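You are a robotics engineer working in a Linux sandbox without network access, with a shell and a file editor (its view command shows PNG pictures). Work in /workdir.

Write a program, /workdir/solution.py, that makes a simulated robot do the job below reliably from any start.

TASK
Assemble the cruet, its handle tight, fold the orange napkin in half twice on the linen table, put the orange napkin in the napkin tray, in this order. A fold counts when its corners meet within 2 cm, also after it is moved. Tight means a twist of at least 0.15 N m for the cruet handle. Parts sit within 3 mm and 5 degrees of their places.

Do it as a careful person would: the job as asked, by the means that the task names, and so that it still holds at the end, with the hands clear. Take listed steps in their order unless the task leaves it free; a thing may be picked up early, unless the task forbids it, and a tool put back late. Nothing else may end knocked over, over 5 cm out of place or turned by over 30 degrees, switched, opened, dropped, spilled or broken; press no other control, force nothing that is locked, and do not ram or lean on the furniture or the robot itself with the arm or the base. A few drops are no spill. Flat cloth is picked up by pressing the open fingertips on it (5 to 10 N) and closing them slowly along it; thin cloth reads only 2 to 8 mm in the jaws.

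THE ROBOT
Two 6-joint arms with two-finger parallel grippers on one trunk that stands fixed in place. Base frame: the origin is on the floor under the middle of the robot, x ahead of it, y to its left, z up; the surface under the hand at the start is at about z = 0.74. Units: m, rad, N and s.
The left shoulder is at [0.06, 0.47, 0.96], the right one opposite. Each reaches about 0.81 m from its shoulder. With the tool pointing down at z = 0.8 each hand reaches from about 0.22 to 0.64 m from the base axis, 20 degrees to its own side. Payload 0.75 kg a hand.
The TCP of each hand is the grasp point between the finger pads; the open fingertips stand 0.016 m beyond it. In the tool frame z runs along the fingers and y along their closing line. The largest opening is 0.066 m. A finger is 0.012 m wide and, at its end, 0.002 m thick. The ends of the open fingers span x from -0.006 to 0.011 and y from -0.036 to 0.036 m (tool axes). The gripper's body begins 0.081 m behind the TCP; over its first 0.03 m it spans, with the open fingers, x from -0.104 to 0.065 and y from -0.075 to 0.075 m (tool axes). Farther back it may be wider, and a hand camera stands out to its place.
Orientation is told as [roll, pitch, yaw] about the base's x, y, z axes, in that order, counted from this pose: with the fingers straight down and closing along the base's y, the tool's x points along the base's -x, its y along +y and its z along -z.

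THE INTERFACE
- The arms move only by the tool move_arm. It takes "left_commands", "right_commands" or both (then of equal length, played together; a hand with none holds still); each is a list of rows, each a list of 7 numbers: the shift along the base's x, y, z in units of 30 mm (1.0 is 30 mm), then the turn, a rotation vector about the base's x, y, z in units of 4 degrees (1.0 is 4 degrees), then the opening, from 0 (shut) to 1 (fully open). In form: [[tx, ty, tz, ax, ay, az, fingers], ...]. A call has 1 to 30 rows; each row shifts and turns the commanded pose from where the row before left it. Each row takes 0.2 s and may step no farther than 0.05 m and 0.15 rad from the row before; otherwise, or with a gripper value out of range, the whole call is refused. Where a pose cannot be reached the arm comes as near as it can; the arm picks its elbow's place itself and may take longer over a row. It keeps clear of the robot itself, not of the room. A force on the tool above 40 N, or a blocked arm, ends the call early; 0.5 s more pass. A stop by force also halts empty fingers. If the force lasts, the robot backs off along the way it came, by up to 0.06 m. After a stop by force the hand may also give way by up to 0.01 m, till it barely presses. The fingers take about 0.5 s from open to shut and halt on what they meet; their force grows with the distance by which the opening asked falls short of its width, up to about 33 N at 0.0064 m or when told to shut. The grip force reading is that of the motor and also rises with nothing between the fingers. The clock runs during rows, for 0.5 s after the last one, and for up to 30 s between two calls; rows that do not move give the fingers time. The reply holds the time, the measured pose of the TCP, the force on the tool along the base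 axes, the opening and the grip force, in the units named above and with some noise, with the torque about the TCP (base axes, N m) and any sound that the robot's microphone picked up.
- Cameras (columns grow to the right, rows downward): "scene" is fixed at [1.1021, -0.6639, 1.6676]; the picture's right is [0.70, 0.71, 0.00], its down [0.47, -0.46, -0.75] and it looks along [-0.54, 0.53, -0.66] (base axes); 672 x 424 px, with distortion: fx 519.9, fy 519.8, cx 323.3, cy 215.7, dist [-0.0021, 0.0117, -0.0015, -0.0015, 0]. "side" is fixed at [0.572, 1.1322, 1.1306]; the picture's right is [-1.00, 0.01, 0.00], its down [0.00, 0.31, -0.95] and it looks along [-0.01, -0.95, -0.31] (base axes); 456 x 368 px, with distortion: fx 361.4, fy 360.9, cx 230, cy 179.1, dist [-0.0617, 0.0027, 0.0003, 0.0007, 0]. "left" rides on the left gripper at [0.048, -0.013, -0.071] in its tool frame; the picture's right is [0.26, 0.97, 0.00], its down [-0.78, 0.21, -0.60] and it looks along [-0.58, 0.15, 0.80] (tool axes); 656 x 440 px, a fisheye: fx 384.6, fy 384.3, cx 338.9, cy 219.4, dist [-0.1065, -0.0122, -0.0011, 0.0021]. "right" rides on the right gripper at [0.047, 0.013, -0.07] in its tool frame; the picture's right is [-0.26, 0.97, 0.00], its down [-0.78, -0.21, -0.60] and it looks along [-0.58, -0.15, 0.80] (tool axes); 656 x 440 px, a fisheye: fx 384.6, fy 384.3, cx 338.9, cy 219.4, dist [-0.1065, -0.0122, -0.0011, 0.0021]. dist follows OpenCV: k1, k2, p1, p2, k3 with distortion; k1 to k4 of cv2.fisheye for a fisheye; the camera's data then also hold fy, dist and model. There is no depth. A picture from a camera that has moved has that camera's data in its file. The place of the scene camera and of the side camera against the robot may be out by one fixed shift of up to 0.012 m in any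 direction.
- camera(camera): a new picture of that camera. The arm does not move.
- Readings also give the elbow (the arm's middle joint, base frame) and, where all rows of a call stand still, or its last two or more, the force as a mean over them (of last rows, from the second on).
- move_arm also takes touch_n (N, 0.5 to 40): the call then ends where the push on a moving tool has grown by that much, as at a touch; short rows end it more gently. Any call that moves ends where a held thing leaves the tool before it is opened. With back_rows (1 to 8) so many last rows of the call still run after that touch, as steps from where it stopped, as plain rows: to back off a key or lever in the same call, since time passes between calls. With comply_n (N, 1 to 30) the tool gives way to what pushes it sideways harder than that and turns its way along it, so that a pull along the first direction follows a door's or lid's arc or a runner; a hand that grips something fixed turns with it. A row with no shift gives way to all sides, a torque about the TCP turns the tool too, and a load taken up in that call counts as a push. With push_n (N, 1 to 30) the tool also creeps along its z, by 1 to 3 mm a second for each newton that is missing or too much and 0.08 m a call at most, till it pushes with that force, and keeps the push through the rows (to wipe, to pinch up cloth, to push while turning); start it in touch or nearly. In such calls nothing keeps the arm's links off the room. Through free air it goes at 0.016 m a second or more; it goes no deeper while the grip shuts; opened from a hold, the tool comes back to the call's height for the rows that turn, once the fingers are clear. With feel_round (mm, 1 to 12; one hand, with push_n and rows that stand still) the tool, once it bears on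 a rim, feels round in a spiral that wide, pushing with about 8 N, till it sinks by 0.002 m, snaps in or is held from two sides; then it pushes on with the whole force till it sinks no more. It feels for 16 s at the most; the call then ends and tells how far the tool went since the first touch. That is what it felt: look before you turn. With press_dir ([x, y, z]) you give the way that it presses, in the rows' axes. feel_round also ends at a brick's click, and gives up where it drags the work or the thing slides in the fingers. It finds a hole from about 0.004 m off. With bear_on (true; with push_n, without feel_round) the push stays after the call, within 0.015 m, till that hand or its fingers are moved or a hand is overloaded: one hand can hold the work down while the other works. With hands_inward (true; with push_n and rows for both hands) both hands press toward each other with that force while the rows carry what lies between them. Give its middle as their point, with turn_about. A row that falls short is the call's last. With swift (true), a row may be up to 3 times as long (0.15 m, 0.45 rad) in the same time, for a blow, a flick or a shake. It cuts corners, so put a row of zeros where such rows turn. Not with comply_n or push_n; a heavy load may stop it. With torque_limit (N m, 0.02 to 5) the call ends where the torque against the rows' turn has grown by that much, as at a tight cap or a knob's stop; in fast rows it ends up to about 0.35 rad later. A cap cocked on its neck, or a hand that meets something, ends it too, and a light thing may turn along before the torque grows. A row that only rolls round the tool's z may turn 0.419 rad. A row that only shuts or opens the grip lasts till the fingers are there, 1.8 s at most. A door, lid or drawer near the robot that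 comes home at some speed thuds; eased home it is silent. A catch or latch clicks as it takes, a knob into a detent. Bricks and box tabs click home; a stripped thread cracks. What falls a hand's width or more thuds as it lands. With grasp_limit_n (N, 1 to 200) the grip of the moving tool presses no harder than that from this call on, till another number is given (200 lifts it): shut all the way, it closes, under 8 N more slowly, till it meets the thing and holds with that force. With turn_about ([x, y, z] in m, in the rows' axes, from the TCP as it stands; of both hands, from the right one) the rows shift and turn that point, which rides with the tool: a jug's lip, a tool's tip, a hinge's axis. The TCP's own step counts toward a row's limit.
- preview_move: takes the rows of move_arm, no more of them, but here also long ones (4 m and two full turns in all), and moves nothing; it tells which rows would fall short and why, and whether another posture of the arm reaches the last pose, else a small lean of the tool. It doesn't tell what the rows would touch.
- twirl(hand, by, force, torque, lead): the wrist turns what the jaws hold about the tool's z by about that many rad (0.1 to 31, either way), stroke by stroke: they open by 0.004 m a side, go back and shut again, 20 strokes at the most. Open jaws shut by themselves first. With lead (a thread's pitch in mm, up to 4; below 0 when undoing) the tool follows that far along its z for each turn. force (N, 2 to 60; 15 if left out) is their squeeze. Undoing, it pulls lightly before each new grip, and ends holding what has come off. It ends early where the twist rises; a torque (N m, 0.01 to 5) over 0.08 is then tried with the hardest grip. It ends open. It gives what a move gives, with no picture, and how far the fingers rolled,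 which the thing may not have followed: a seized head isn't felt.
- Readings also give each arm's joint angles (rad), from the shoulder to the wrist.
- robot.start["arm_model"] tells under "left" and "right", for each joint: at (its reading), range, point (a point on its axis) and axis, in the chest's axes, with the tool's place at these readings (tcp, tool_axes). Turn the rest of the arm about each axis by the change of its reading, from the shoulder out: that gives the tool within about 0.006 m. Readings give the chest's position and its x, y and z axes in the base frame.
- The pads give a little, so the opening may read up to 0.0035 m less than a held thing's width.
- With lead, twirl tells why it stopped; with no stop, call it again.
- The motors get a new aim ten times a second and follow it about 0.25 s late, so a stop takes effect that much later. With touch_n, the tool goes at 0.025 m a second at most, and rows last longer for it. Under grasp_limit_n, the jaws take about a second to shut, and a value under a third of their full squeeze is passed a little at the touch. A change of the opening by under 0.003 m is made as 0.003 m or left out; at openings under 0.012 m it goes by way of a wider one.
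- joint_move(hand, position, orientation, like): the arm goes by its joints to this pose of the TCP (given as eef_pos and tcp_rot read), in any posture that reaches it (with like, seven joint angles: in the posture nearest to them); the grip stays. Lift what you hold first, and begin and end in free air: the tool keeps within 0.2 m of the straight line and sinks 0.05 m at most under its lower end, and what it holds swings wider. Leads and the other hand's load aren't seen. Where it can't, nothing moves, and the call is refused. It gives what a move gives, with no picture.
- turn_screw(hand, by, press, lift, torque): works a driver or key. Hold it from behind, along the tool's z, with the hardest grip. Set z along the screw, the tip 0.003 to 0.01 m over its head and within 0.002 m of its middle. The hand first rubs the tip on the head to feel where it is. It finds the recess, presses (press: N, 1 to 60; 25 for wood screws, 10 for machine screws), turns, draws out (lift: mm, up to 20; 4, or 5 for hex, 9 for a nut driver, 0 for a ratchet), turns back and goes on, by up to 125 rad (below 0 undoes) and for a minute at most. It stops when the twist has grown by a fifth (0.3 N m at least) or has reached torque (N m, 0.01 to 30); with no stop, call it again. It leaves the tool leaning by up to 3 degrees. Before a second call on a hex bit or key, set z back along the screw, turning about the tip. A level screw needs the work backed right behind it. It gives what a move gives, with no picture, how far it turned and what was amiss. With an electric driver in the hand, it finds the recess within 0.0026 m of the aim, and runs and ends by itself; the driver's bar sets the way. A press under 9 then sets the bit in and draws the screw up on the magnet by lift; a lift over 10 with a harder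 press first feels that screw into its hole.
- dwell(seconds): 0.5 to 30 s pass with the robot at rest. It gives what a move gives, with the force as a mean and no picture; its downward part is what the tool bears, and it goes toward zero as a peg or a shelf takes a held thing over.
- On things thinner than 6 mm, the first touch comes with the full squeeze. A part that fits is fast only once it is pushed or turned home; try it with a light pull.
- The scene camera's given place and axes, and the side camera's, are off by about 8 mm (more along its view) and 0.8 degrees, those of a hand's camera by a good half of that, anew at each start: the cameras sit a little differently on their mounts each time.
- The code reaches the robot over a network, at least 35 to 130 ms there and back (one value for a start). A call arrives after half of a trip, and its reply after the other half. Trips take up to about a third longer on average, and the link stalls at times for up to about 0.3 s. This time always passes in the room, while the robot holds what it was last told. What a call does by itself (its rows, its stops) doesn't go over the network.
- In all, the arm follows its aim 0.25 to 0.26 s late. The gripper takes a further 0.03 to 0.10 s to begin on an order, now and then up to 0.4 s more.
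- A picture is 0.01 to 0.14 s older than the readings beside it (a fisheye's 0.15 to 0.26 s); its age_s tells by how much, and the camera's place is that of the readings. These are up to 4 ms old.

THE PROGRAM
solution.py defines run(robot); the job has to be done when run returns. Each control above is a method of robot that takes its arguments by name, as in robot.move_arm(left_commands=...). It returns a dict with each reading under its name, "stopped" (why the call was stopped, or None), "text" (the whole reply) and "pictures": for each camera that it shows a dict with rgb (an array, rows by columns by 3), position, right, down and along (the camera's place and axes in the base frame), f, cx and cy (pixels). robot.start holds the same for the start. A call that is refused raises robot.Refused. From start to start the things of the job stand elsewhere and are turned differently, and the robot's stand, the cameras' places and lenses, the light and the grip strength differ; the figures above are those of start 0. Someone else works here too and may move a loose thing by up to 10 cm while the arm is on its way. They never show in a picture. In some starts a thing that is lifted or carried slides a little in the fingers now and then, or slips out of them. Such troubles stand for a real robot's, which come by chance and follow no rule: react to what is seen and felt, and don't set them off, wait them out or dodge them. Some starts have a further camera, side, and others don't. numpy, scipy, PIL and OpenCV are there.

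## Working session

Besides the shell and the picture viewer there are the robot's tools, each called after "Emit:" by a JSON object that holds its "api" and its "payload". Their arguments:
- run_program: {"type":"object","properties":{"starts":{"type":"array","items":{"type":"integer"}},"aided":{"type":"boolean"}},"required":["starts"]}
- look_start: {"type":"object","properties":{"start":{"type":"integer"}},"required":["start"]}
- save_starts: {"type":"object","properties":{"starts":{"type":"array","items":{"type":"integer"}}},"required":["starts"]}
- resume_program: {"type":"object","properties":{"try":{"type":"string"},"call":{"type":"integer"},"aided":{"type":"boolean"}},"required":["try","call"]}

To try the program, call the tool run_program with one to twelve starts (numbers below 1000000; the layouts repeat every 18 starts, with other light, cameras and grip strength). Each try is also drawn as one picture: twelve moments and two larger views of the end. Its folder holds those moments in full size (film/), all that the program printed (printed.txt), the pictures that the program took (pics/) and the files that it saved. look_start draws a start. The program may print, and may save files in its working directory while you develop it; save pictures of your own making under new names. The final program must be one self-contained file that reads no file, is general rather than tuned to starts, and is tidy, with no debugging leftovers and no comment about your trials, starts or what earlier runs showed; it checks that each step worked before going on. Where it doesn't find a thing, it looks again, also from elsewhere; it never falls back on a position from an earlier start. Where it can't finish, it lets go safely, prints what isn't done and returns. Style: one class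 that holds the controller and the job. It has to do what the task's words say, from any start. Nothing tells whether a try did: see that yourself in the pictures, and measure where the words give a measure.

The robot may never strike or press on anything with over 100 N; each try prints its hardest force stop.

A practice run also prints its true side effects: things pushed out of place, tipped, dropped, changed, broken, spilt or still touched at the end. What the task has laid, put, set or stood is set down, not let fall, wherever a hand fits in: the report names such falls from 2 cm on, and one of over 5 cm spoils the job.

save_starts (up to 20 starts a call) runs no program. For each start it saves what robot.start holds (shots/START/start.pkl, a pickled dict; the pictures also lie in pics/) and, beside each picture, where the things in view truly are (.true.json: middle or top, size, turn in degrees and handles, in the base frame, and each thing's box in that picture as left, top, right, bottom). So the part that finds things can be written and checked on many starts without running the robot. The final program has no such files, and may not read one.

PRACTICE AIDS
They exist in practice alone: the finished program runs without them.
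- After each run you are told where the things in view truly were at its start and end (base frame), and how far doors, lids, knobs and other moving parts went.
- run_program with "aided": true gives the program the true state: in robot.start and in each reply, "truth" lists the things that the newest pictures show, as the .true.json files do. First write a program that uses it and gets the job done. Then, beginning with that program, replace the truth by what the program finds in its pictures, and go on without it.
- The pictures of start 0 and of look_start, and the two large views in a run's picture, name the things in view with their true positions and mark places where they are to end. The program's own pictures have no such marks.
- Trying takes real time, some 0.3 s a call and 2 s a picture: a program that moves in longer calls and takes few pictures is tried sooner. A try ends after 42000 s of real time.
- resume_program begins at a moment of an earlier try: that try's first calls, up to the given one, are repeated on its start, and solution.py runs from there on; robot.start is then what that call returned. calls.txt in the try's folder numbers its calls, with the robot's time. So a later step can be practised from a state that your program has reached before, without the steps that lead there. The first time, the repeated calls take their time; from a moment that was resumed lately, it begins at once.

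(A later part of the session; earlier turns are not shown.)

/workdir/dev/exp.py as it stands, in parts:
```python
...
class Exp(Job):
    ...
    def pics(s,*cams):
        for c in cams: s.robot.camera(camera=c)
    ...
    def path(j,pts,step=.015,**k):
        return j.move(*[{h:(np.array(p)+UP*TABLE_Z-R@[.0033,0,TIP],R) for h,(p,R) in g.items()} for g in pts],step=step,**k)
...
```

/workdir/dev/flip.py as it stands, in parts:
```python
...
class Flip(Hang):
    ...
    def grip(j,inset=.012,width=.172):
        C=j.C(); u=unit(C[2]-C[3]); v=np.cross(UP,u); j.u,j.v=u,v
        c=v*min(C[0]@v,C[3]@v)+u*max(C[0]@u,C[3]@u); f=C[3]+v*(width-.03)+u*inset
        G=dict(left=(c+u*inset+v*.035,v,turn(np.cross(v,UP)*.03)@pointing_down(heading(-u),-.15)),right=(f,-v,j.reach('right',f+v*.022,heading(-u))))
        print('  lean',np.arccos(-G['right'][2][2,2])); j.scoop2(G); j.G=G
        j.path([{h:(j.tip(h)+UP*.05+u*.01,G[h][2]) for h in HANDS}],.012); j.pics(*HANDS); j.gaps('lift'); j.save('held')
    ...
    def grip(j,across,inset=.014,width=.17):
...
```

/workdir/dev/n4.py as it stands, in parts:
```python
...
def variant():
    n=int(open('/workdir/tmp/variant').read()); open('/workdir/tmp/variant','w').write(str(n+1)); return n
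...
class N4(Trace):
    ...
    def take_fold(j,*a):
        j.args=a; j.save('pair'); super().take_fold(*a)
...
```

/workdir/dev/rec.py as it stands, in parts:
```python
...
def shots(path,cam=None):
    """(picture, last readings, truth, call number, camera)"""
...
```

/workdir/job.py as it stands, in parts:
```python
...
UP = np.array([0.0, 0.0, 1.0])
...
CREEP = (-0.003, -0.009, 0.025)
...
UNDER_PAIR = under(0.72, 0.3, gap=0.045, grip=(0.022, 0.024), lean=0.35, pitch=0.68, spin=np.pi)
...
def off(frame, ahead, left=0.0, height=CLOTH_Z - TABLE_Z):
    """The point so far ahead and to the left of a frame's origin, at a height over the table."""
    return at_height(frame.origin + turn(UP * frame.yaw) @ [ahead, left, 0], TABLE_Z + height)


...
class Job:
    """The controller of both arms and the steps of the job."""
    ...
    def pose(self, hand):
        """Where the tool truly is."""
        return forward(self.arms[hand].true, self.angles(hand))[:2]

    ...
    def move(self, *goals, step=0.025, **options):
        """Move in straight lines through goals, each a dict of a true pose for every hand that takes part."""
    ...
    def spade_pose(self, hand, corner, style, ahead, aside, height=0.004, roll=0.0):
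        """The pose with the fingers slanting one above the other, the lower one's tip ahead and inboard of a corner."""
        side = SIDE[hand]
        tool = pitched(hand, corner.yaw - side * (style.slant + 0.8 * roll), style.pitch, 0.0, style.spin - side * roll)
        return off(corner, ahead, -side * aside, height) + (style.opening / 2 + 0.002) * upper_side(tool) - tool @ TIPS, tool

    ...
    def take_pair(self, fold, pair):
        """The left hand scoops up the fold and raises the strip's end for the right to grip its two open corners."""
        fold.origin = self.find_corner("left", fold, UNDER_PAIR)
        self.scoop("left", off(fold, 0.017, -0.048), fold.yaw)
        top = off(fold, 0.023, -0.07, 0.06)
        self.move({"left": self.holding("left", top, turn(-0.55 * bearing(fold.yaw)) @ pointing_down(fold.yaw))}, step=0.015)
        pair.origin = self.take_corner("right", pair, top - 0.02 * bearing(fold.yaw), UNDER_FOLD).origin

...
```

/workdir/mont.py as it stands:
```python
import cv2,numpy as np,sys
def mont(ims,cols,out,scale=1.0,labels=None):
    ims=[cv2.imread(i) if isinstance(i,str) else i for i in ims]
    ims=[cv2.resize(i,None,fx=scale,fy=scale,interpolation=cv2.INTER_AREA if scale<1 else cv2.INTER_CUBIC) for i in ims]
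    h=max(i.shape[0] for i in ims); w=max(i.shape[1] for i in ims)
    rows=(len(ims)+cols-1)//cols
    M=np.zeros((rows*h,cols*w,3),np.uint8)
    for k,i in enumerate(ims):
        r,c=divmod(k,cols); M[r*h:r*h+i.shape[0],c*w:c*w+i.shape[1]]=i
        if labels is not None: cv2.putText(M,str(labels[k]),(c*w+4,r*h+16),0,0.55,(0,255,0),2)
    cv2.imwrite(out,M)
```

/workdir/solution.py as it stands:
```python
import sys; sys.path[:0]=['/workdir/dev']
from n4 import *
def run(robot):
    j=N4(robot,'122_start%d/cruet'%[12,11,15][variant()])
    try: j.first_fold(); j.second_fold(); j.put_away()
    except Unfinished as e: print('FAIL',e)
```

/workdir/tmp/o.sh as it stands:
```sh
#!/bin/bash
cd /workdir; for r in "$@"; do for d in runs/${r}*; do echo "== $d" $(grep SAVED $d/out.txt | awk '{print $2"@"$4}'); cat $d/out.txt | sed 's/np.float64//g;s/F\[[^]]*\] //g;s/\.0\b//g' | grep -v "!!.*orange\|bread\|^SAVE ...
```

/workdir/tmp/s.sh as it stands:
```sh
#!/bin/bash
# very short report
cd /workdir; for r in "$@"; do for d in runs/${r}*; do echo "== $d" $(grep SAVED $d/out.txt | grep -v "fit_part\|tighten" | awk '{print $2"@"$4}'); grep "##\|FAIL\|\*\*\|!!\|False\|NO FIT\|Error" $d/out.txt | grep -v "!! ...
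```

Emit:
{"api": "resume_program", "payload": {"try": "122_start15", "call": 244, "aided": true}}

```text
start 15: the program ran to its end; ended at 686 s after 161 calls; force stops 0; side effects: none; picture: runs/125_start15/film.png
truly, at the start (base frame, m): salt pot middle [0.355, -0.272, 0.775], turned -90.0 degrees; pepper pot middle [0.355, -0.342, 0.775], turned -90.0 degrees; oregano pot middle [0.433, -0.45, 0.775], turned -90.0 degrees; mustard pot middle [0.352, -0.418, 0.775], turned -90.0 degrees; cruet column middle [0.5, -0.45, 0.771], turned -90.0 degrees; cruet handle middle [0.55, -0.42, 0.764], turned -90.0 degrees; orange napkin middle [0.427, -0.006, 0.741], its own corners [[0.242, 0.166, 0.741], [0.259, -0.19, 0.741], [0.61, -0.173, 0.741], [0.594, 0.173, 0.741]], 98% lying open; linen table top [0.545, -0.02, 0.74], turned -90.0 degrees; napkin tray top [0.445, 0.32, 0.745], turned -90.0 degrees; cruet tray middle [0.445, -0.36, 0.746], turned -90.0 degrees; cruet stand middle [0.489, -0.324, 0.783], turned -90.0 degrees; napkin tray middle [0.445, 0.32, 0.755], turned -90.0 degrees
truly, at the end (base frame, m): salt pot middle [0.518, -0.355, 0.787], turned -154.0 degrees; pepper pot middle [0.522, -0.289, 0.787], turned -114.0 degrees; oregano pot middle [0.456, -0.286, 0.787], turned -109.0 degrees; mustard pot middle [0.453, -0.352, 0.787], turned -68.0 degrees; cruet column middle [0.487, -0.321, 0.783], turned -98.0 degrees; cruet handle middle [0.487, -0.321, 0.831], turned -62.0 degrees; orange napkin middle [0.449, 0.33, 0.748], its own corners [[0.53, 0.247, 0.749], [0.531, 0.243, 0.746], [0.53, 0.239, 0.746], [0.525, 0.244, 0.75]], 26% lying open; linen table top [0.545, -0.02, 0.74], turned -90.0 degrees;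 napkin tray top [0.445, 0.32, 0.745], turned -90.0 degrees; napkin tray middle [0.445, 0.32, 0.755], turned -90.0 degrees; cruet stand middle [0.487, -0.321, 0.783], turned -94.0 degrees; cruet tray middle [0.445, -0.359, 0.746], turned -90.0 degrees
```

```bash
cd /workdir && tmp/s.sh 123 124 125
```

```text
== runs/123_start12 take@237 two@264 hang@274 fold1@287 pair@309 held2@322 fold2@342 held4@370
[287] ## fold1 0-3[-9,-7] 1-2[5,-3] z [1,1,1,1] gap 11 top 13
[342] ## fold2 span 0.133 3-2[-11,-11] 0-2[-10,-11] 1-2[2,6] z [1,1,1,2] gap 21 top 16
[370] ## held4 3-2[-12,-9] 0-2[-10,-11] 1-2[2,6] z [1,1,1,3] gap 20 top 32
[378] ## tray 3-2[-13,-7] 0-2[-10,-7] 1-2[3,6] z [6,6,6,7] gap 21 top 25
== runs/124_start11 take@247 two@275 hang@285 fold1@298 pair@319 held2@332 fold2@350 held4@377
[298] ## fold1 0-3[-9,-9] 1-2[7,-7] z [3,1,1,1] gap 13 top 11
[350] ## fold2 span 0.122 3-2[-3,-3] 0-2[-1,-4] 1-2[4,6] z [3,1,1,4] gap 12 top 32
[377] ## held4 3-2[-7,4] 0-2[-2,6] 1-2[4,6] z [4,1,1,4] gap 12 top 43
[385] ## tray 3-2[-8,3] 0-2[0,7] 1-2[6,6] z [9,6,6,9] gap 15 top 36
== runs/125_start15 take@268 two@298 hang@308 fold1@321 pair@343 held2@354 fold2@370 held4@397
[321] ## fold1 0-3[-5,-6] 1-2[6,-4] z [1,1,1,1] gap 8 top 12
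[370] ## fold2 span 0.108 3-2[-3,4] 0-2[-1,7] 1-2[0,4] z [5,2,1,5] gap 8 top 33
[397] ## held4 3-2[-3,6] 0-2[0,7] 1-2[1,4] z [4,2,1,4] gap 8 top 34
[405] ## tray 3-2[-5,5] 0-2[0,8] 1-2[1,4] z [9,6,6,10] gap 9 top 31
```

```bash
cd /workdir
tmp/o.sh 123 124 125 | grep -A14 "^==\|## fold1" | grep -v "^--" | awk '/^==/{print;p=0} /## fold1/{p=1} p' | cut -c1-140
```

```text
== runs/123_start12 take@237 two@264 hang@274 fold1@287 pair@309 held2@322 fold2@342 held4@370
[287] ## fold1 0-3[-9,-7] 1-2[5,-3] z [1,1,1,1] gap 11 top 13
[293] found [[416,118],[324,-18],[608,-218],[714,-90]] size [375,183] yaw -0.62 fill 0.93 err [2,1]
[295] fit 1.13 moved [-2,8] 50 true
[300] hold w[43,403] l 
[304] fit 1.11 moved [-7,-9] -25 true 0[4,-1] 3[0,4]
[307] margin 29 moved 0 tip [21,23,5] 0[14,-7,23] 3[14,-6,22]
[308] hold w[25,22] r 0[18,3,-34] 3[17,3,-32]
[311] drop w[25,22] l  at[11,123,40] [[338,20,2],[338,16,1]]
[315] fit 1.14 moved [-25,-16] 225 true
[320] margin 24 moved -8 tip [22,-24,5]
[321] hold w[22,22] l 
[328] hold w[22,18] l  r 0[17,2,-33] 3[13,3,-31]
[333] fit 0.94 moved [18,-14] -28 true 1[-3,5] 2[-4,1]
[337] fit 1.11 moved [-5,2] 6 true 1[-3,6] 2[-4,1]
[339] drop w[22,22] r 0[16,-3,-32] 3[13,0,-33] at[-24,17,7] l  at[-21,146,11] [[7,4,1],[5,0,1]]
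== runs/124_start11 take@247 two@275 hang@285 fold1@298 pair@319 held2@332 fold2@350 held4@377
[298] ## fold1 0-3[-9,-9] 1-2[7,-7] z [3,1,1,1] gap 13 top 11
[304] found [[410,122],[318,-16],[610,-216],[712,-74]] size [372,182] yaw -0.59 fill 0.95 err [6,2]
[306] fit 1.15 moved [-2,6] 25 true
[310] hold w[24,398] l 
[314] fit 1.10 moved [-6,-8] -75 true 0[6,0] 3[-1,6]
[317] margin 28 moved 0 tip [23,23,2] 0[14,-4,21] 3[12,-2,23]
[318] hold w[24,20] r 0[18,2,-31] 3[15,4,-33]
[321] drop w[24,20] l  at[8,123,38] [[339,33,1],[335,27,1]]
[325] fit 1.16 moved [-27,-14] 250 true
[330] margin 22 moved -12 tip [22,-24,6]
[331] hold w[34,20] l 
[336] hold w[31,20] l  r 0[14,-1,-29] 3[13,4,-31]
[341] fit 0.86 moved [13,3] -42 true 1[0,9] 2[-5,3]
[345] fit 1.05 moved [-3,4] 18 true 1[-1,8] 2[-6,2]
[347] drop w[37,20] r 0[16,-2,-27] 3[13,0,-30] at[-22,24,7] l  at[-22,141,13] [[4,6,1],[-1,1,1]]
== runs/125_start15 take@268 two@298 hang@308 fold1@321 pair@343 held2@354 fold2@370 held4@397
[321] ## fold1 0-3[-5,-6] 1-2[6,-4] z [1,1,1,1] gap 8 top 12
[327] found [[416,128],[322,-16],[608,-214],[722,-92]] size [383,186] yaw -0.6 fill 0.91 err [4,4]
[329] fit 1.11 moved [0,3] 25 true
[334] hold w[25,400] l 
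[338] fit 1.08 moved [-5,-3] -25 true 0[3,-2] 3[0,0]
[341] margin 29 moved 0 tip [24,22,5] 0[15,-8,27] 3[15,-7,25]
[342] hold w[25,20] r 0[18,-4,-36] 3[17,1,-35]
[345] drop w[25,20] l  at[10,121,40] [[336,13,2],[337,8,1]]
[349] fit 1.11 moved [-25,-14] 250 true
[352] margin 23 moved 0 tip [22,-24,5]
[353] hold w[30,20] l 
[356] hold w[30,18] l  r 0[13,2,-37] 3[12,3,-35]
[361] fit 1.04 moved [11,7] -14 true 1[-4,4] 2[-3,-1]
[365] fit 1.37 moved [-5,3] -12 true 1[-4,3] 2[-3,-2]
[367] drop w[35,20] r 0[14,0,-36] 3[14,2,-36] at[-23,32,10] l  at[-20,132,15] [[4,-2,2],[4,-6,1]]
```

```bash
cd /workdir && cat tmp/zc.py; ls runs/124_start11/pics | tail -32 | tr '\n' ' '
```

```text
import sys,glob,cv2; sys.path[:0]=['/workdir','/workdir/dev']
import numpy as np
from mont import mont; from rec import *
# usage: zc.py cols size run:call,call ... -> crops round the orange patch
ims=[]; L=[]; Z=int(sys.argv[2])
for a in sys.argv[3:]:
    r,cs=a.split(':'); d=glob.glob('/workdir/runs/'+r+'*')[0]; A=shots(d); S={s['n']:s for s in A}
    for c in cs.split(','):
        s=S[int(c)] if c[0].isdigit() else [x for x in A if x['cam'][0]==c[0]][-int(c[1:] or 1)]
        im=s['pic']['rgb']; h=cv2.cvtColor(cv2.GaussianBlur(im,(0,0),1.5),cv2.COLOR_RGB2HSV); m=((h[...,0]<12)&(h[...,0]>1)&(h[...,1]>125)&(h[...,2]>110)).astype(np.uint8)
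        n,l,st,_=cv2.connectedComponentsWithStats(cv2.morphologyEx(m,cv2.MORPH_OPEN,np.ones((5,5))))
        x,y,w,hh=st[1+st[1:,4].argmax(),:4] if n>1 else (0,0,im.shape[1],im.shape[0]); R=int(max(w,hh)*.62)+8
        ims.append(cv2.resize(cv2.getRectSubPix(im[...,::-1].copy(),(2*R,2*R),(float(x+w/2),float(y+hh/2))),(Z,Z),interpolation=cv2.INTER_CUBIC)); L.append(f"{r} {s['n']} {s['cam'][0]}")
mont(ims,int(sys.argv[1]),'/workdir/tmp/m.png',1.,L)
385_left.json 385_left.png 386_right.json 386_right.png 388_scene.json 388_scene.png 391_scene.json 391_scene.png 393_scene.json 393_scene.png 394_left.json 394_left.png 398_scene.json 398_scene.png 399_left.json 399_left.png 400_right.json 400_right.png 406_scene.json 406_scene.png 413_scene.json 413_scene.png 414_scene.json 414_scene.png 418_scene.json 418_scene.png 421_scene.json 421_scene.png 425_left.json 425_left.png 426_scene.json 426_scene.png 
```

```bash
cd /workdir && python3 tmp/zc.py 3 400 123:l1 124:l1 125:l1 123:s1 124:s1 125:s1
```

```text
(no output)
```

View /workdir/tmp/m.png

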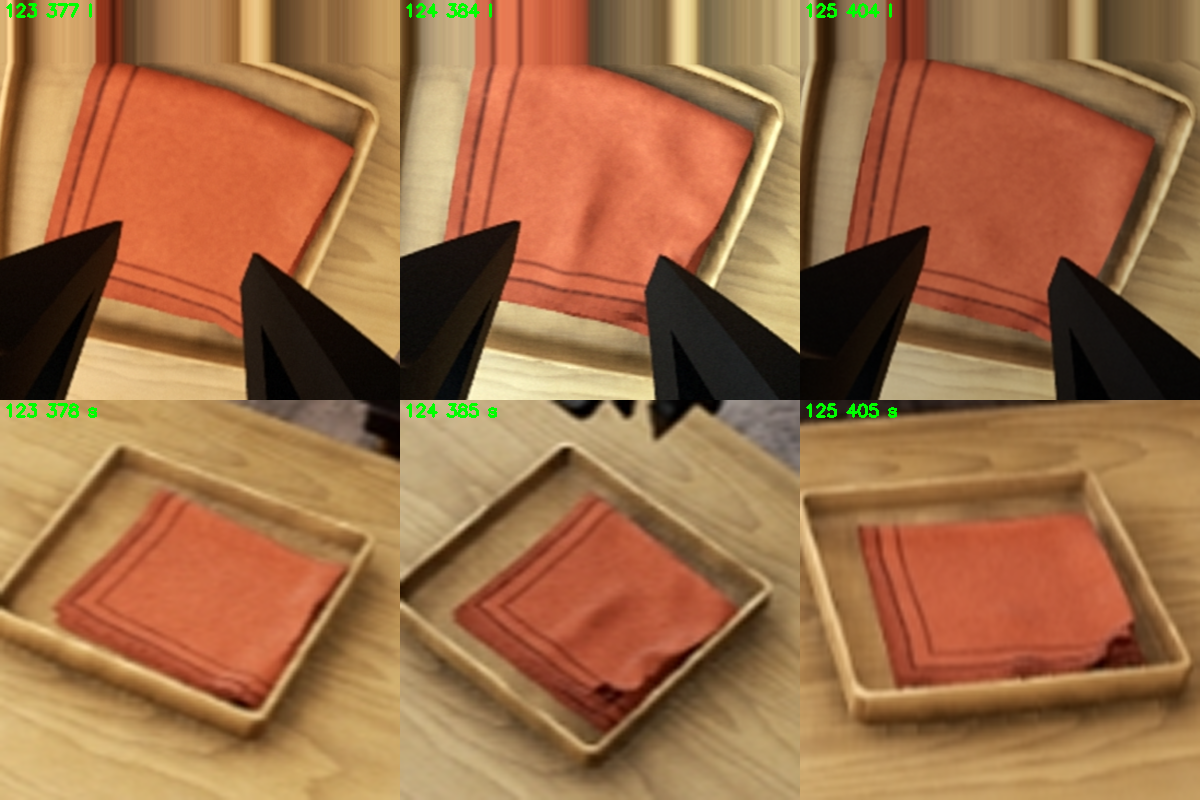

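```bash
cd /workdir && cat tmp/pick.py | head -20; python3 - <<'E'
import sys; sys.path[:0]=['/workdir/dev']
from rec import *
for r in ('123_start12','125_start15'):
    print([(s['n'],s['cam'][0]) for s in shots('/workdir/runs/'+r) if (310<s['n']<343 if r[2]=='3' else 344<s['n']<371)])
E
```

```text
import sys,glob,cv2,os; sys.path[:0]=['/workdir','/workdir/dev']
from mont import mont; from rec import *
# usage: pick.py cols scale run:call,call ...
ims=[]; L=[]
for a in sys.argv[3:]:
    r,cs=a.split(':'); d=glob.glob('/workdir/runs/'+r+'*')[0]; S={s['n']:s for s in shots(d)}
    for c in cs.split(','): s=S[int(c)]; ims.append(cv2.resize(s['pic']['rgb'][...,::-1].copy(),(656,440))); L.append(f"{r} {c} {s['cam']}")
mont(ims,int(sys.argv[1]),'/workdir/tmp/m.png',float(sys.argv[2]),L)
[(311, 's'), (315, 'l'), (318, 'l'), (320, 'l'), (322, 's'), (329, 's'), (331, 's'), (332, 'l'), (333, 'r'), (335, 's'), (336, 'l'), (337, 'r'), (339, 's'), (342, 's')]
[(345, 's'), (349, 'l'), (352, 'l'), (354, 's'), (357, 's'), (359, 's'), (360, 'l'), (361, 'r'), (363, 's'), (364, 'l'), (365, 'r'), (367, 's'), (370, 's')]
```

```bash
cd /workdir && python3 tmp/pick.py 3 .62 123:315,318,332 124:325,328,340 125:349,352,360
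```

```text
(no output)
```

View /workdir/tmp/m.png

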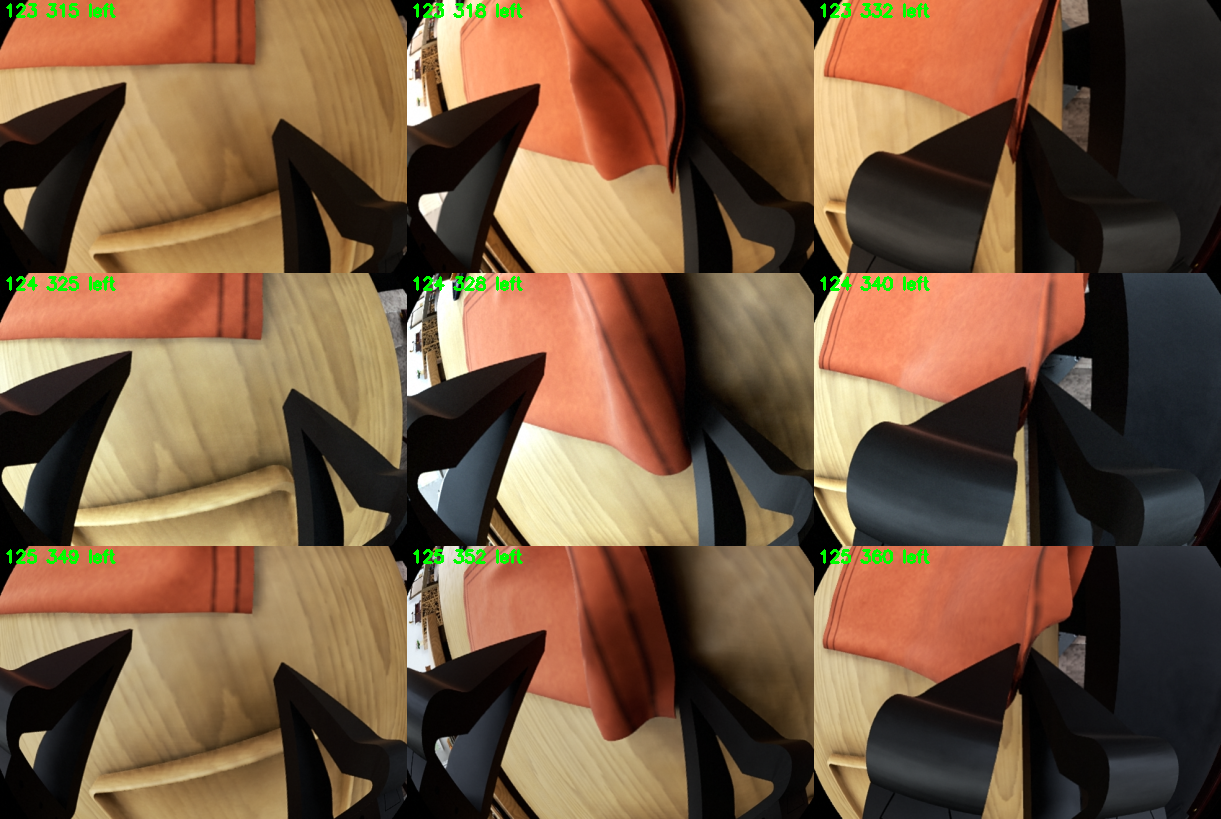

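```bash
cd /workdir
ls runs/111_start9/*.pkl runs/111_start0/*.pkl runs/121_start9/*.pkl; tmp/o.sh 121 120 | head -24; cat runs/121_start9/solution.py 2>/dev/null | head -20; cat dev/dry.py tmp/d1.py
```

```text
runs/111_start0/fold1.pkl
runs/111_start0/hang.pkl
runs/111_start0/log.pkl
runs/111_start0/pair.pkl
runs/111_start0/survey.pkl
runs/111_start0/take.pkl
runs/111_start0/two.pkl
runs/111_start9/fold1.pkl
runs/111_start9/hang.pkl
runs/111_start9/log.pkl
runs/111_start9/pair.pkl
runs/111_start9/survey.pkl
runs/111_start9/take.pkl
runs/111_start9/two.pkl
runs/121_start9/fold2.pkl
runs/121_start9/held2.pkl
runs/121_start9/held4.pkl
runs/121_start9/log.pkl
runs/121_start9/pair.pkl
== runs/121_start9 pair@125 held2@146 fold2@165 held4@199
[127] drop w[81,20] l  at[13,124,38] [[341,17,2],[343,17,1]]
[131] fit 1.09 moved [-23,-19] 225 true
pic 134
pic 137
[144] margin 22 moved 0 tip [22,-22,2]
[145] hold w[20,20] l 
[151] hold w[20,20] l  r 0[17,4,-32] 3[17,5,-32]
[156] fit 0.90 moved [18,-8] -28 true 1[-4,2] 2[-3,2]
[160] fit 1.05 moved [1,2] 0 true 1[-4,1] 2[-3,0]
[162] drop w[20,20] r 0[17,-2,-30] 3[17,-1,-32] at[-27,26,6] l  at[-31,145,8] [[0,1,2],[0,1,1]]
[165] ## fold2 span 0.124 3-2[-8,-5] 0-2[-5,-4] 1-2[0,1] z [3,2,1,4] gap 10 top 17
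TOP 168
[171] tray 0.88 [445,313,770] 89 ('[445,320,755]', -90)
[175] found [[346,42],[338,-132],[512,-148],[524,28]] size [188,185] yaw -0.06 fill 0.96 err [2]
[182] hold w[659,94] r 
[183] ## held3 3-2[-9,-3] 0-2[-6,-4] 1-2[0,1] z [3,2,1,4] gap 10 top 26
pic 188
pic 191
[192] margin 22 moved -35 tip [29,-86,5]
[193] hold w[22,25] l 
[195] drop w[22,25] r  at[-126,119,22] 
[199] ## held4 3-2[-13,6] 0-2[-9,6] 1-2[0,0] z [3,2,1,4] gap 15 top 33
[202] drop w[22,500] l  at[-150,496,14] 
import sys; sys.path[:0]=['/workdir/dev']
from n4 import *
class X(N4):
    def slip_under(j,h,c,s,e):
        m=j.move
        def mv(*g,**k): m(*g,**k); j.pics(*HANDS); print('pic',j.robot.n)
        j.move=mv; super().slip_under(h,c,s,e); del j.move
def run(robot):
    v=variant(); j=X(robot,['112_start0/pair','113_start9/pair'][v])
    try: j.take_fold(*j.args); j.flip_end(); j.put_away()
    except Unfinished as e: print(e)
"""offline kinematic check"""
from n4 import *
BOX=np.array([(x,y,z) for x in (-.104,-.07,-.035,0,.035,.065) for y in np.linspace(-.075,.075,7) for z in(-.081,-.111) if abs(x)<.04 or abs(y)<.03]+[(0,0,z) for z in(.016,-.02,-.05)])
BB=[(np.array(a)/1e3,np.array(b)/1e3) for a,b in (((-28,-75,-111),(28,75,-81)),((-104,-25,-115),(65,25,-81)),((-25,-30,-81),(28,30,-42)),((-10,-12,-42),(14,12,0)),((-35,-35,-200),(35,35,-111)))]
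PT=np.vstack([np.stack(np.meshgrid(*[np.linspace(p,q,7) for p,q in zip(a,b)]),-1).reshape(-1,3) for a,b in BB])
def boxgap(p,q):
    L=(p[0]+PT@p[1].T-q[0])@q[1]; o=9
    for a,b in BB: d=np.abs(L-(a+b)/2)-(b-a)/2; o=min(o,(norm(np.maximum(d,0))+np.minimum(d.max(1),0)).min())
    return o
class Dry(N4):
    def __init__(j,state='080*/ahead'):
        vars(j).update(pickle.load(open(glob.glob('/workdir/runs/'+state+'.pkl')[0],'rb'))); j.robot=Record(n=0)
        for h in HANDS: j.arms[h].true=j.arms[h].read; j.arms[h].ranges=np.array([[-3.054,3.054],[-1.815,1.2217],[.035,3.107],[-3.054,3.054],[-1.83,2.199],[-3.054,3.054]])
        j.q={h:j.arms[h].read.rest.copy() for h in HANDS}; j.quiet=True; j.tag=''; j.stand_back(); j.quiet=False
    def angles(j,h): return j.q[h]
    def follow(j,paths,**k):
        S={h:[] for h in paths}; gap=9
        for r in range(max(map(len,paths.values()))):
            for h,p in paths.items():
                a=j.arms[h]; q=j.q[h]=inverse(a.true,p[r],j.q[h]); B=p[r][0]+BOX@p[r][1].T; m=np.minimum(q-a.ranges[:,0],a.ranges[:,1]-q)
                tray=np.linalg.norm(np.maximum(0,np.abs(B-[.445,.32,.74])-[.118,.118,.03]),axis=1).min(); cr=np.hypot(np.maximum(0,np.linalg.norm(B[:,:2]-[.489,-.324],axis=1)-.077),np.maximum(0,B[:,2]-.83)).min()
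                S[h].append((q[4],m.min(),m.argmin(),norm(overreach(a.true,p[r],.98)),min(B[:,0].min(),(p[r][0]-.185*p[r][1][:,2])[0]),B[:-3,2].min()-.74,tray,cr))
            gap=min(gap,boxgap(*map(j.pose,HANDS))); who=''
        if not j.quiet:
            for h,s in S.items():
                s=np.array(s)
                if (j.tag or '-') in os.environ.get('TAG',j.tag or '-'): print(f'{j.tag:8s}{h[0]} q5 {s[:,0].min():5.2f} lim {s[:,1].min():5.2f}(j{int(s[s[:,1].argmin(),2])}) over {s[:,3].max()*1e3:3.0f} x {s[:,4].min()*1e3:3.0f} z {s[:,5].min()*1e3:3.0f} tray {s[:,6].min()*1e3:3.0f} cruet {s[:,7].min()*1e3:3.0f} gap {gap*1e3:3.0f}',j.q[h][3:].round(1),who if gap<.03 else '')
import sys; sys.path[:0]=['/workdir/dev']
from dry import *
import job
class D(Dry):
    def look(j,c): return None
    def pinch(j,h,poses,*a): j.tag='pinch'; j.move({h:(poses[0][0]+.06*UP,poses[0][1])},{h:poses[-1]}); j.tag='tent'; return True
    def check_hold(j,h): return True
    def set_opening(j,*a,**k): pass
    def slip_under(j,*a): j.tag='slip'; r=Job.slip_under(j,*a); j.tag='shut'; return r
    def shut_on_lower_finger(j,*a): j.quiet=True; Job.shut_on_lower_finger(j,*a); j.quiet=False; j.tag=''; return True
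    def find_corner(j,h,c,s):
        j.tag='look'; r=Job.find_corner(j,h,c,s); j.k=getattr(j,'k',0)+1; return off(c,-.007,-.03) if j.k==3 else r
    def stretch(j,hem,L,*p): j.span=L-.048; j.move(j.hem_poses(hem,*p))
    def drop_flaps(j,*a): j.tag='drop'; return Job.drop_flaps(j,*a)
job.cloth_votes=lambda v,l:(np.arange(45)<25)[None]
job.fit_edges=lambda v,f,*a:f
j=D(); P=lambda x,y:np.array([x,y,741])/1e3
w=sys.argv[1]
if '1' in w: Job.take_hem(j,OPEN_HEM); j.span=.33; j.tag='hang'; j.move(j.hem_poses(OPEN_HEM,.05,.13),j.hem_poses(OPEN_HEM,.09,.35),j.hem_poses(FOLDED_HEM,0,.35)); j.tag='lay'; Job.lay_folded(j)
if '2' in w: A=Record(yaw=-.62,origin=P(412,144)),Record(yaw=-.62,origin=P(312,0)); j.take_pair(*A); j.tag='fold'; Job.take_fold(j,*A); j.tag='flip'; Job.flip_end(j)
if '3' in w: j.tag='carry'; Job.carry(j,Record(yaw=-.3,corners=np.array([P(368,70),P(0,0),P(0,0),P(540,6)])),Record(origin=P(445,320),yaw=1.57))
```

```bash
cd /workdir && echo 0 > tmp/variant; cat > solution.py <<'E'
import sys; sys.path[:0]=['/workdir/dev']
from n4 import *
class X(N4):
    def slip_under(j,hand,corner,style,entry):
        j.arms[hand].opening = style.opening; print('entry',entry)
        mid=max(entry-.04,style.grip[1])
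        goals = [{hand: j.spade_pose(hand, corner, style, *point)} for point in (
            (-0.02, entry - 0.008, 0.035, style.roll), (-0.022, entry, style.height, style.roll),
            (0.018, entry, style.height, style.roll), (0.018, mid, 0.004, style.roll / 3), style.grip)]
        j.move(*goals[:2])
        p,R=j.pose('right')
        for k,g in enumerate(goals[2:]):
            if j.v==2 and k==1: j.move({'right':(p+.035*UP,R)},step=.01); j.pics('left')
            j.move(g,step=.01)
            if k<2: j.pics('left')
def run(robot):
    v=variant(); j=X(robot,'125_start15/pair'); j.v=v
    if v==1: UNDER_PAIR.gap=.055; UNDER_PAIR.grip=(.022,.04)
    try: j.take_fold(*j.args); j.pics('left')
    except Unfinished as e: print(e)
E
```

```text
(no output)
```

Emit:
{"api": "resume_program", "payload": {"try": "125_start15", "call": 343, "aided": true}}

```text
start 15: the program ran to its end; ended at 611 s after 20 calls; force stops 0; side effects: dinner napkin is still touched; picture: runs/126_start15/film.png
truly, at the start (base frame, m): salt pot middle [0.355, -0.272, 0.775], turned -90.0 degrees; pepper pot middle [0.355, -0.342, 0.775], turned -90.0 degrees; oregano pot middle [0.433, -0.45, 0.775], turned -90.0 degrees; mustard pot middle [0.352, -0.418, 0.775], turned -90.0 degrees; cruet column middle [0.5, -0.45, 0.771], turned -90.0 degrees; cruet handle middle [0.55, -0.42, 0.764], turned -90.0 degrees; orange napkin middle [0.427, -0.006, 0.741], its own corners [[0.242, 0.166, 0.741], [0.259, -0.19, 0.741], [0.61, -0.173, 0.741], [0.594, 0.173, 0.741]], 98% lying open; linen table top [0.545, -0.02, 0.74], turned -90.0 degrees; napkin tray top [0.445, 0.32, 0.745], turned -90.0 degrees; cruet tray middle [0.445, -0.36, 0.746],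 turned -90.0 degrees; cruet stand middle [0.489, -0.324, 0.783], turned -90.0 degrees; napkin tray middle [0.445, 0.32, 0.755], turned -90.0 degrees
truly, at the end (base frame, m): salt pot middle [0.518, -0.355, 0.787], turned -154.0 degrees; pepper pot middle [0.522, -0.289, 0.787], turned -114.0 degrees; oregano pot middle [0.456, -0.286, 0.787], turned -109.0 degrees; mustard pot middle [0.453, -0.352, 0.787], turned -68.0 degrees; cruet column middle [0.487, -0.321, 0.783], turned -98.0 degrees; cruet handle middle [0.487, -0.321, 0.831], turned -62.0 degrees; orange napkin middle [0.478, -0.032, 0.747], its own corners [[0.323, -0.035, 0.793], [0.579, -0.193, 0.742], [0.578, -0.196, 0.741], [0.321, -0.032, 0.788]], 46% lying open; linen table top [0.545, -0.02, 0.74], turned -90.0 degrees; napkin tray top [0.445, 0.32, 0.745], turned -90.0 degrees; napkin tray middle [0.445, 0.32, 0.755], turned -90.0 degrees; cruet stand middle [0.487, -0.321, 0.783], turned -94.0 degrees; cruet tray middle [0.445, -0.359, 0.746], turned -90.0 degrees
```

```bash
cd /workdir; tmp/o.sh 126; tail -3 runs/125_start15/calls.txt | cut -c1-100; head -3 runs/125_start15/calls.txt | cut -c1-100
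```

```text
== runs/126_start15 pair@343
[345] drop w[25,20] l  at[10,122,40] [[336,13,2],[337,8,1]]
[349] fit 1.12 moved [-25,-14] 250 true
entry 0.08114878664890739
[360] margin 27 moved 46 tip [21,-23,5]
[361] hold w[25,20] l 
403 685.5 s move_arm
404 685.6 s camera
405 685.7 s camera
1 0.9 s joint_move
2 1.7 s joint_move
3 1.8 s camera
```

Emit:
{"api": "resume_program", "payload": {"try": "125_start15", "call": 343, "aided": true}}

```text
start 15: the program ran to its end; ended at 613 s after 22 calls; force stops 0; side effects: dinner napkin is still touched; picture: runs/127_start15/film.png
truly, at the start (base frame, m): salt pot middle [0.355, -0.272, 0.775], turned -90.0 degrees; pepper pot middle [0.355, -0.342, 0.775], turned -90.0 degrees; oregano pot middle [0.433, -0.45, 0.775], turned -90.0 degrees; mustard pot middle [0.352, -0.418, 0.775], turned -90.0 degrees; cruet column middle [0.5, -0.45, 0.771], turned -90.0 degrees; cruet handle middle [0.55, -0.42, 0.764], turned -90.0 degrees; orange napkin middle [0.427, -0.006, 0.741], its own corners [[0.242, 0.166, 0.741], [0.259, -0.19, 0.741], [0.61, -0.173, 0.741], [0.594, 0.173, 0.741]], 98% lying open; linen table top [0.545, -0.02, 0.74], turned -90.0 degrees; napkin tray top [0.445, 0.32, 0.745], turned -90.0 degrees; cruet tray middle [0.445, -0.36, 0.746], turned -90.0 degrees; cruet stand middle [0.489, -0.324, 0.783], turned -90.0 degrees; napkin tray middle [0.445, 0.32, 0.755], turned -90.0 degrees
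truly, at the end (base frame, m): salt pot middle [0.518, -0.355, 0.787], turned -154.0 degrees; pepper pot middle [0.522, -0.289, 0.787], turned -114.0 degrees; oregano pot middle [0.456, -0.286, 0.787], turned -109.0 degrees; mustard pot middle [0.453, -0.352, 0.787], turned -68.0 degrees; cruet column middle [0.487, -0.321, 0.783], turned -98.0 degrees; cruet handle middle [0.487, -0.321, 0.831], turned -62.0 degrees; orange napkin middle [0.483, -0.035, 0.748], its own corners [[0.316, -0.032, 0.791], [0.578, -0.198, 0.742], [0.578, -0.202, 0.741], [0.316, -0.029, 0.788]], 45% lying open; linen table top [0.545, -0.02, 0.74], turned -90.0 degrees; napkin tray top [0.445, 0.32, 0.745], turned -90.0 degrees; napkin tray middle [0.445, 0.32, 0.755], turned -90.0 degrees; cruet stand middle [0.487, -0.321, 0.783], turned -94.0 degrees; cruet tray middle [0.445, -0.359, 0.746], turned -90.0 degrees
```

Emit:
{"api": "resume_program", "payload": {"try": "125_start15", "call": 343, "aided": true}}

```text
start 15: the program ran to its end; ended at 615 s after 24 calls; force stops 0; side effects: dinner napkin is still touched; picture: runs/128_start15/film.png
truly, at the start (base frame, m): salt pot middle [0.355, -0.272, 0.775], turned -90.0 degrees; pepper pot middle [0.355, -0.342, 0.775], turned -90.0 degrees; oregano pot middle [0.433, -0.45, 0.775], turned -90.0 degrees; mustard pot middle [0.352, -0.418, 0.775], turned -90.0 degrees; cruet column middle [0.5, -0.45, 0.771], turned -90.0 degrees; cruet handle middle [0.55, -0.42, 0.764], turned -90.0 degrees; orange napkin middle [0.427, -0.006, 0.741], its own corners [[0.242, 0.166, 0.741], [0.259, -0.19, 0.741], [0.61, -0.173, 0.741], [0.594, 0.173, 0.741]], 98% lying open; linen table top [0.545, -0.02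, 0.74], turned -90.0 degrees; napkin tray top [0.445, 0.32, 0.745], turned -90.0 degrees; cruet tray middle [0.445, -0.36, 0.746], turned -90.0 degrees; cruet stand middle [0.489, -0.324, 0.783], turned -90.0 degrees; napkin tray middle [0.445, 0.32, 0.755], turned -90.0 degrees
truly, at the end (base frame, m): salt pot middle [0.518, -0.355, 0.787], turned -154.0 degrees; pepper pot middle [0.522, -0.289, 0.787], turned -114.0 degrees; oregano pot middle [0.456, -0.286, 0.787], turned -109.0 degrees; mustard pot middle [0.453, -0.352, 0.787], turned -68.0 degrees; cruet column middle [0.487, -0.321, 0.783], turned -98.0 degrees; cruet handle middle [0.487, -0.321, 0.831], turned -62.0 degrees; orange napkin middle [0.453, -0.029, 0.753], its own corners [[0.318, -0.035, 0.826], [0.551, -0.184, 0.742], [0.552, -0.188, 0.741], [0.317, -0.033, 0.822]], 41% lying open; linen table top [0.545, -0.02, 0.74], turned -90.0 degrees; napkin tray top [0.445, 0.32, 0.745], turned -90.0 degrees; napkin tray middle [0.445, 0.32, 0.755], turned -90.0 degrees; cruet stand middle [0.487, -0.321, 0.783], turned -94.0 degrees; cruet tray middle [0.445, -0.359, 0.746], turned -90.0 degrees
```

```bash
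cd /workdir; tmp/o.sh 127 128 | grep -v drop; cat > tmp/ls.py <<'E'
import sys,glob,cv2; sys.path[:0]=['/workdir/dev']
from rec import *; from mont import mont
# ls.py cols scale cam lo hi run.. : all pictures of a camera between two calls
ims=[];L=[]
for r in sys.argv[6:]:
    for s in shots(glob.glob('/workdir/runs/'+r+'*')[0]):
        if s['cam'][0] in sys.argv[3] and int(sys.argv[4])<=s['n']<=int(sys.argv[5]): ims.append(cv2.resize(s['pic']['rgb'][...,::-1].copy(),(656,440))); L.append(f"{r} {s['n']} {s['cam'][0]}")
mont(ims,int(sys.argv[1]),'/workdir/tmp/m.png',float(sys.argv[2]),L)
E
python3 tmp/ls.py 4 .5 l 350 400 126 127 128
```

```text
== runs/127_start15 pair@343
[349] fit 1.12 moved [-25,-14] 250 true
entry 0.07114878664890739
[362] margin 14 moved 67 tip [22,-39,3]
[363] hold w[18,20] l 0[60,-25,-22] 3[58,-21,-21]
== runs/128_start15 pair@343
[349] fit 1.12 moved [-25,-14] 250 true
entry 0.08114878664890739
[364] margin 23 moved 72 tip [23,-23,3]
[365] hold w[27,20] l 
```

View /workdir/tmp/m.png

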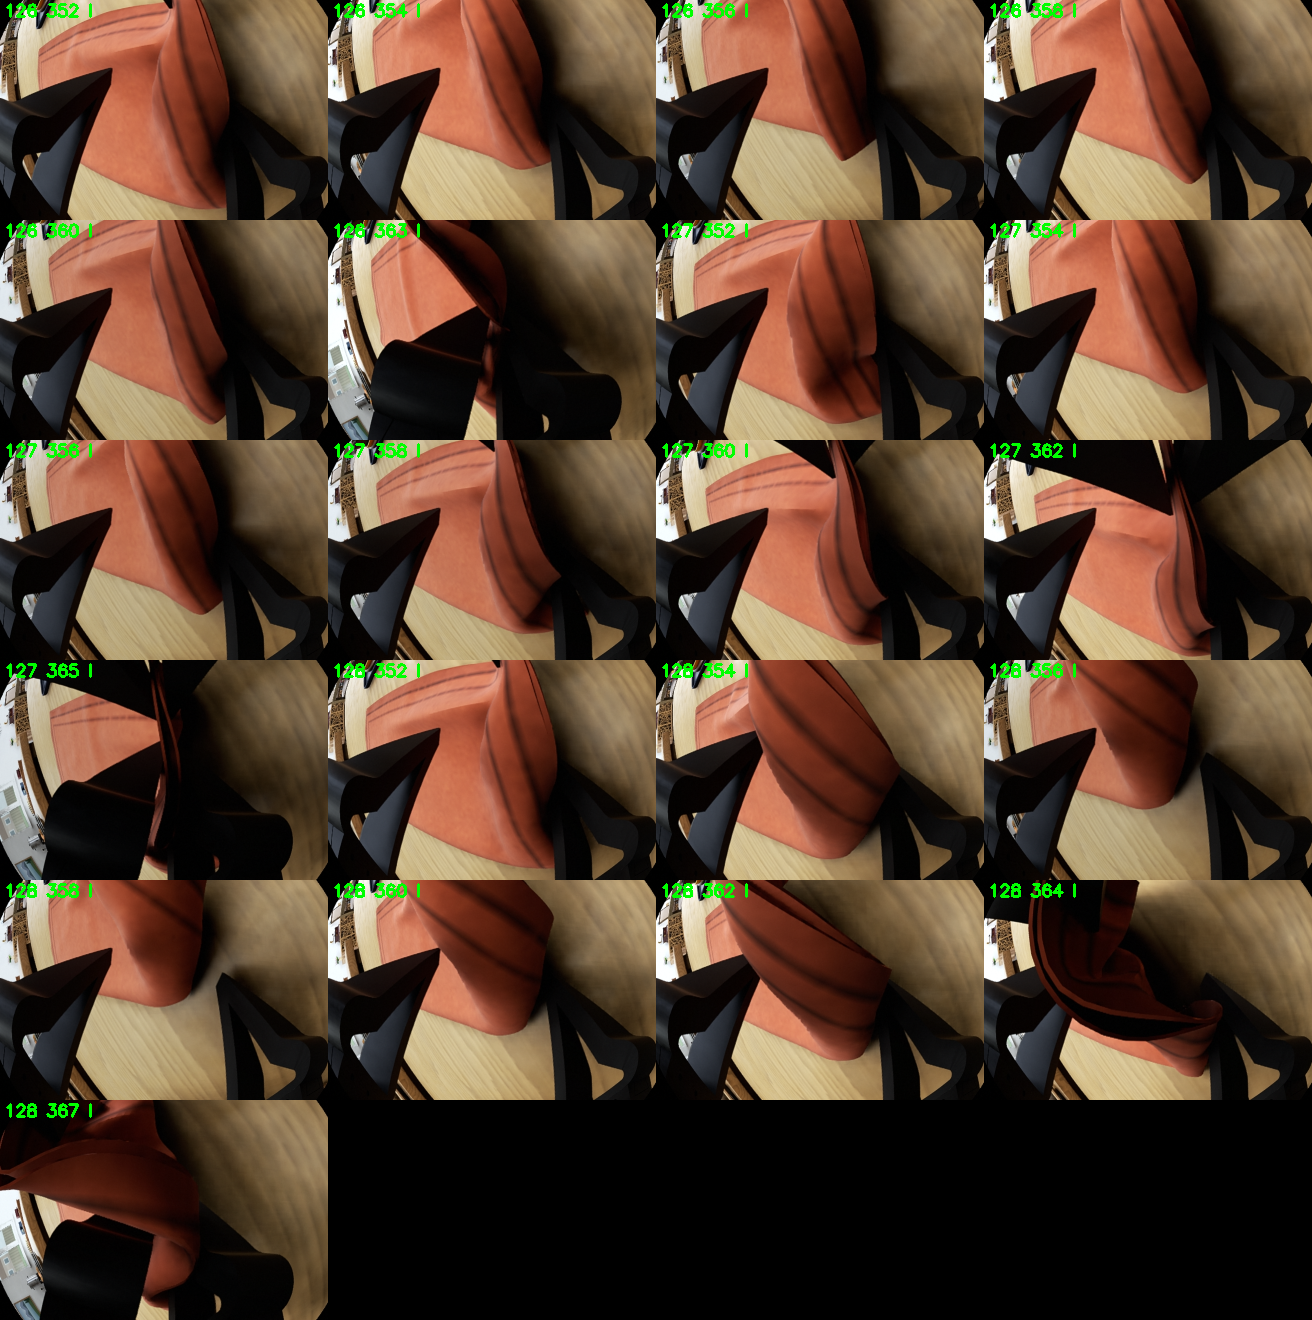

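```bash
cd /workdir
cat > tmp/d5.py <<'E'
import sys; sys.path[:0]=['/workdir/dev']
from dry import *
import job
class D(Dry):
    def look(j,c): return None
    def pinch(j,h,poses,*a): j.tag='pinch'; j.move({h:(poses[0][0]+.06*UP,poses[0][1])},{h:poses[-1]}); j.tag='tent'; return True
    def check_hold(j,h): return True
    def set_opening(j,*a,**k): pass
    def slip_under(j,h,c,s,e):
        j.tag='slip'+h[0]
        for pt in ((-0.022, e, s.height, s.roll),(0.018, e, s.height, s.roll),(0.018, e-.02, s.height, s.roll*2/3), (0.018, max(e - 0.04, s.grip[1]), 0.004, s.roll / 3), s.grip): j.move({h:j.spade_pose(h,c,s,*pt)},step=.01)
        j.tag='shut'
    def shut_on_lower_finger(j,*a): j.quiet=True; Job.shut_on_lower_finger(j,*a); j.quiet=False; j.tag=''; return True
    def find_corner(j,h,c,s):
        j.tag='look'; r=Job.find_corner(j,h,c,s); j.k=getattr(j,'k',0)+1; return off(c,-.025,-.014) if j.k==3 else off(c,-.005,-.005) if j.k==2 else r
    def drop_flaps(j,*a): j.tag='drop'; return Job.drop_flaps(j,*a)
job.cloth_votes=lambda v,l:(np.arange(45)<25)[None]
job.fit_edges=lambda v,f,*a:f
P=lambda x,y:np.array([x,y,741])/1e3
for a in sys.argv[1:]:
    s=UNDER_PAIR; s.slant,s.roll,s.pitch,s.gap=eval(a); print(a)
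    j=D(); A=Record(yaw=-.6,origin=P(416,128)),Record(yaw=-.6,origin=P(322,-16)); j.take_pair(*A); j.tag='fold'; Job.take_fold(j,*A)
E
TAG=slipl python3 tmp/d5.py .72,.3,.68,.045 .3,.8,.78,.04 .3,.6,.78,.035
```

```text
.72,.3,.68,.045Traceback (most recent call last):
  File "/workdir/job.py", line 708, in reset_aim
    self.reading = self.robot.joint_move(hand=hand, position=place.tolist(),
                   ^^^^^^^^^^^^^^^^^^^^^
AttributeError: 'types.SimpleNamespace' object has no attribute 'joint_move'

During handling of the above exception, another exception occurred:

Traceback (most recent call last):
  File "/workdir/tmp/d5.py", line 22, in <module>
    j=D(); A=Record(yaw=-.6,origin=P(416,128)),Record(yaw=-.6,origin=P(322,-16)); j.take_pair(*A); j.tag='fold'; Job.take_fold(j,*A)
  File "/workdir/dev/dry.py", line 14, in __init__
    j.q={h:j.arms[h].read.rest.copy() for h in HANDS}; j.quiet=True; j.tag=''; j.stand_back(); j.quiet=False
                                                                               ~~~~~~~~~~~~^^
  File "/workdir/job.py", line 1194, in stand_back
    self.reset_aim(hand)
    ~~~~~~~~~~~~~~^^^^^^
  File "/workdir/job.py", line 711, in reset_aim
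    except self.robot.Refused:
           ^^^^^^^^^^^^^^^^^^
AttributeError: 'types.SimpleNamespace' object has no attribute 'Refused'
```

```bash
cd /workdir && sed -i 's/^    def angles(j,h): return j.q\[h\]/&\n    def reset_aim(j,h): pass/' dev/dry.py && TAG=slipl python3 tmp/d5.py .72,.3,.68,.045 .3,.8,.78,.04 .3,.6,.78,.035
```

```text
.72,.3,.68,.045
slipl   l q5  0.23 lim  0.61(j1) over   0 x 255 z  45 tray  46 cruet 305 gap  17 [ 1.7  0.2 -0.1] 
slipl   l q5  0.24 lim  0.55(j1) over   0 x 262 z  45 tray  51 cruet 281 gap  20 [1.3 0.3 0.2] 
slipl   l q5  0.23 lim  0.56(j1) over   0 x 292 z  46 tray  47 cruet 289 gap  38 [1.5 0.2 0. ] 
slipl   l q5  0.19 lim  0.59(j1) over   0 x 292 z  49 tray  32 cruet 306 gap  49 [ 1.6  0.2 -0.2] 
slipl   l q5  0.15 lim  0.62(j1) over   0 x 293 z  51 tray  26 cruet 319 gap  58 [ 1.8  0.1 -0.4] 
.3,.8,.78,.04
slipl   l q5  0.32 lim  0.59(j1) over   0 x 245 z  21 tray   9 cruet 310 gap  37 [ 2.2  0.3 -0.1] 
slipl   l q5  0.32 lim  0.53(j1) over   0 x 255 z  21 tray  13 cruet 286 gap  40 [1.9 0.3 0.1] 
slipl   l q5  0.23 lim  0.54(j3) over   0 x 274 z  30 tray  16 cruet 295 gap  51 [ 2.5  0.2 -0.6] 
slipl   l q5  0.21 lim -0.30(j3) over   0 x 268 z  35 tray  19 cruet 311 gap  48 [ 3.4  0.2 -1.5] 
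slipl   l q5  0.25 lim -0.96(j3) over   0 x 269 z  40 tray  29 cruet 326 gap  44 [ 4.   0.3 -2.2] 
.3,.6,.78,.035
slipl   l q5  0.20 lim  0.35(j3) over   0 x 232 z  32 tray  21 cruet 306 gap  21 [ 2.7  0.3 -0.7] 
slipl   l q5  0.21 lim  0.43(j3) over   0 x 242 z  32 tray  27 cruet 282 gap  24 [ 2.4  0.2 -0.3] 
slipl   l q5  0.19 lim  0.03(j3) over   0 x 266 z  33 tray  27 cruet 290 gap  36 [ 3.   0.2 -1.1] 
slipl   l q5  0.20 lim -0.58(j3) over   0 x 264 z  36 tray  28 cruet 307 gap  38 [ 3.6  0.2 -1.7] 
slipl   l q5  0.25 lim -0.96(j3) over   0 x 266 z  40 tray  29 cruet 320 gap  40 [ 4.   0.3 -2.2] 
```

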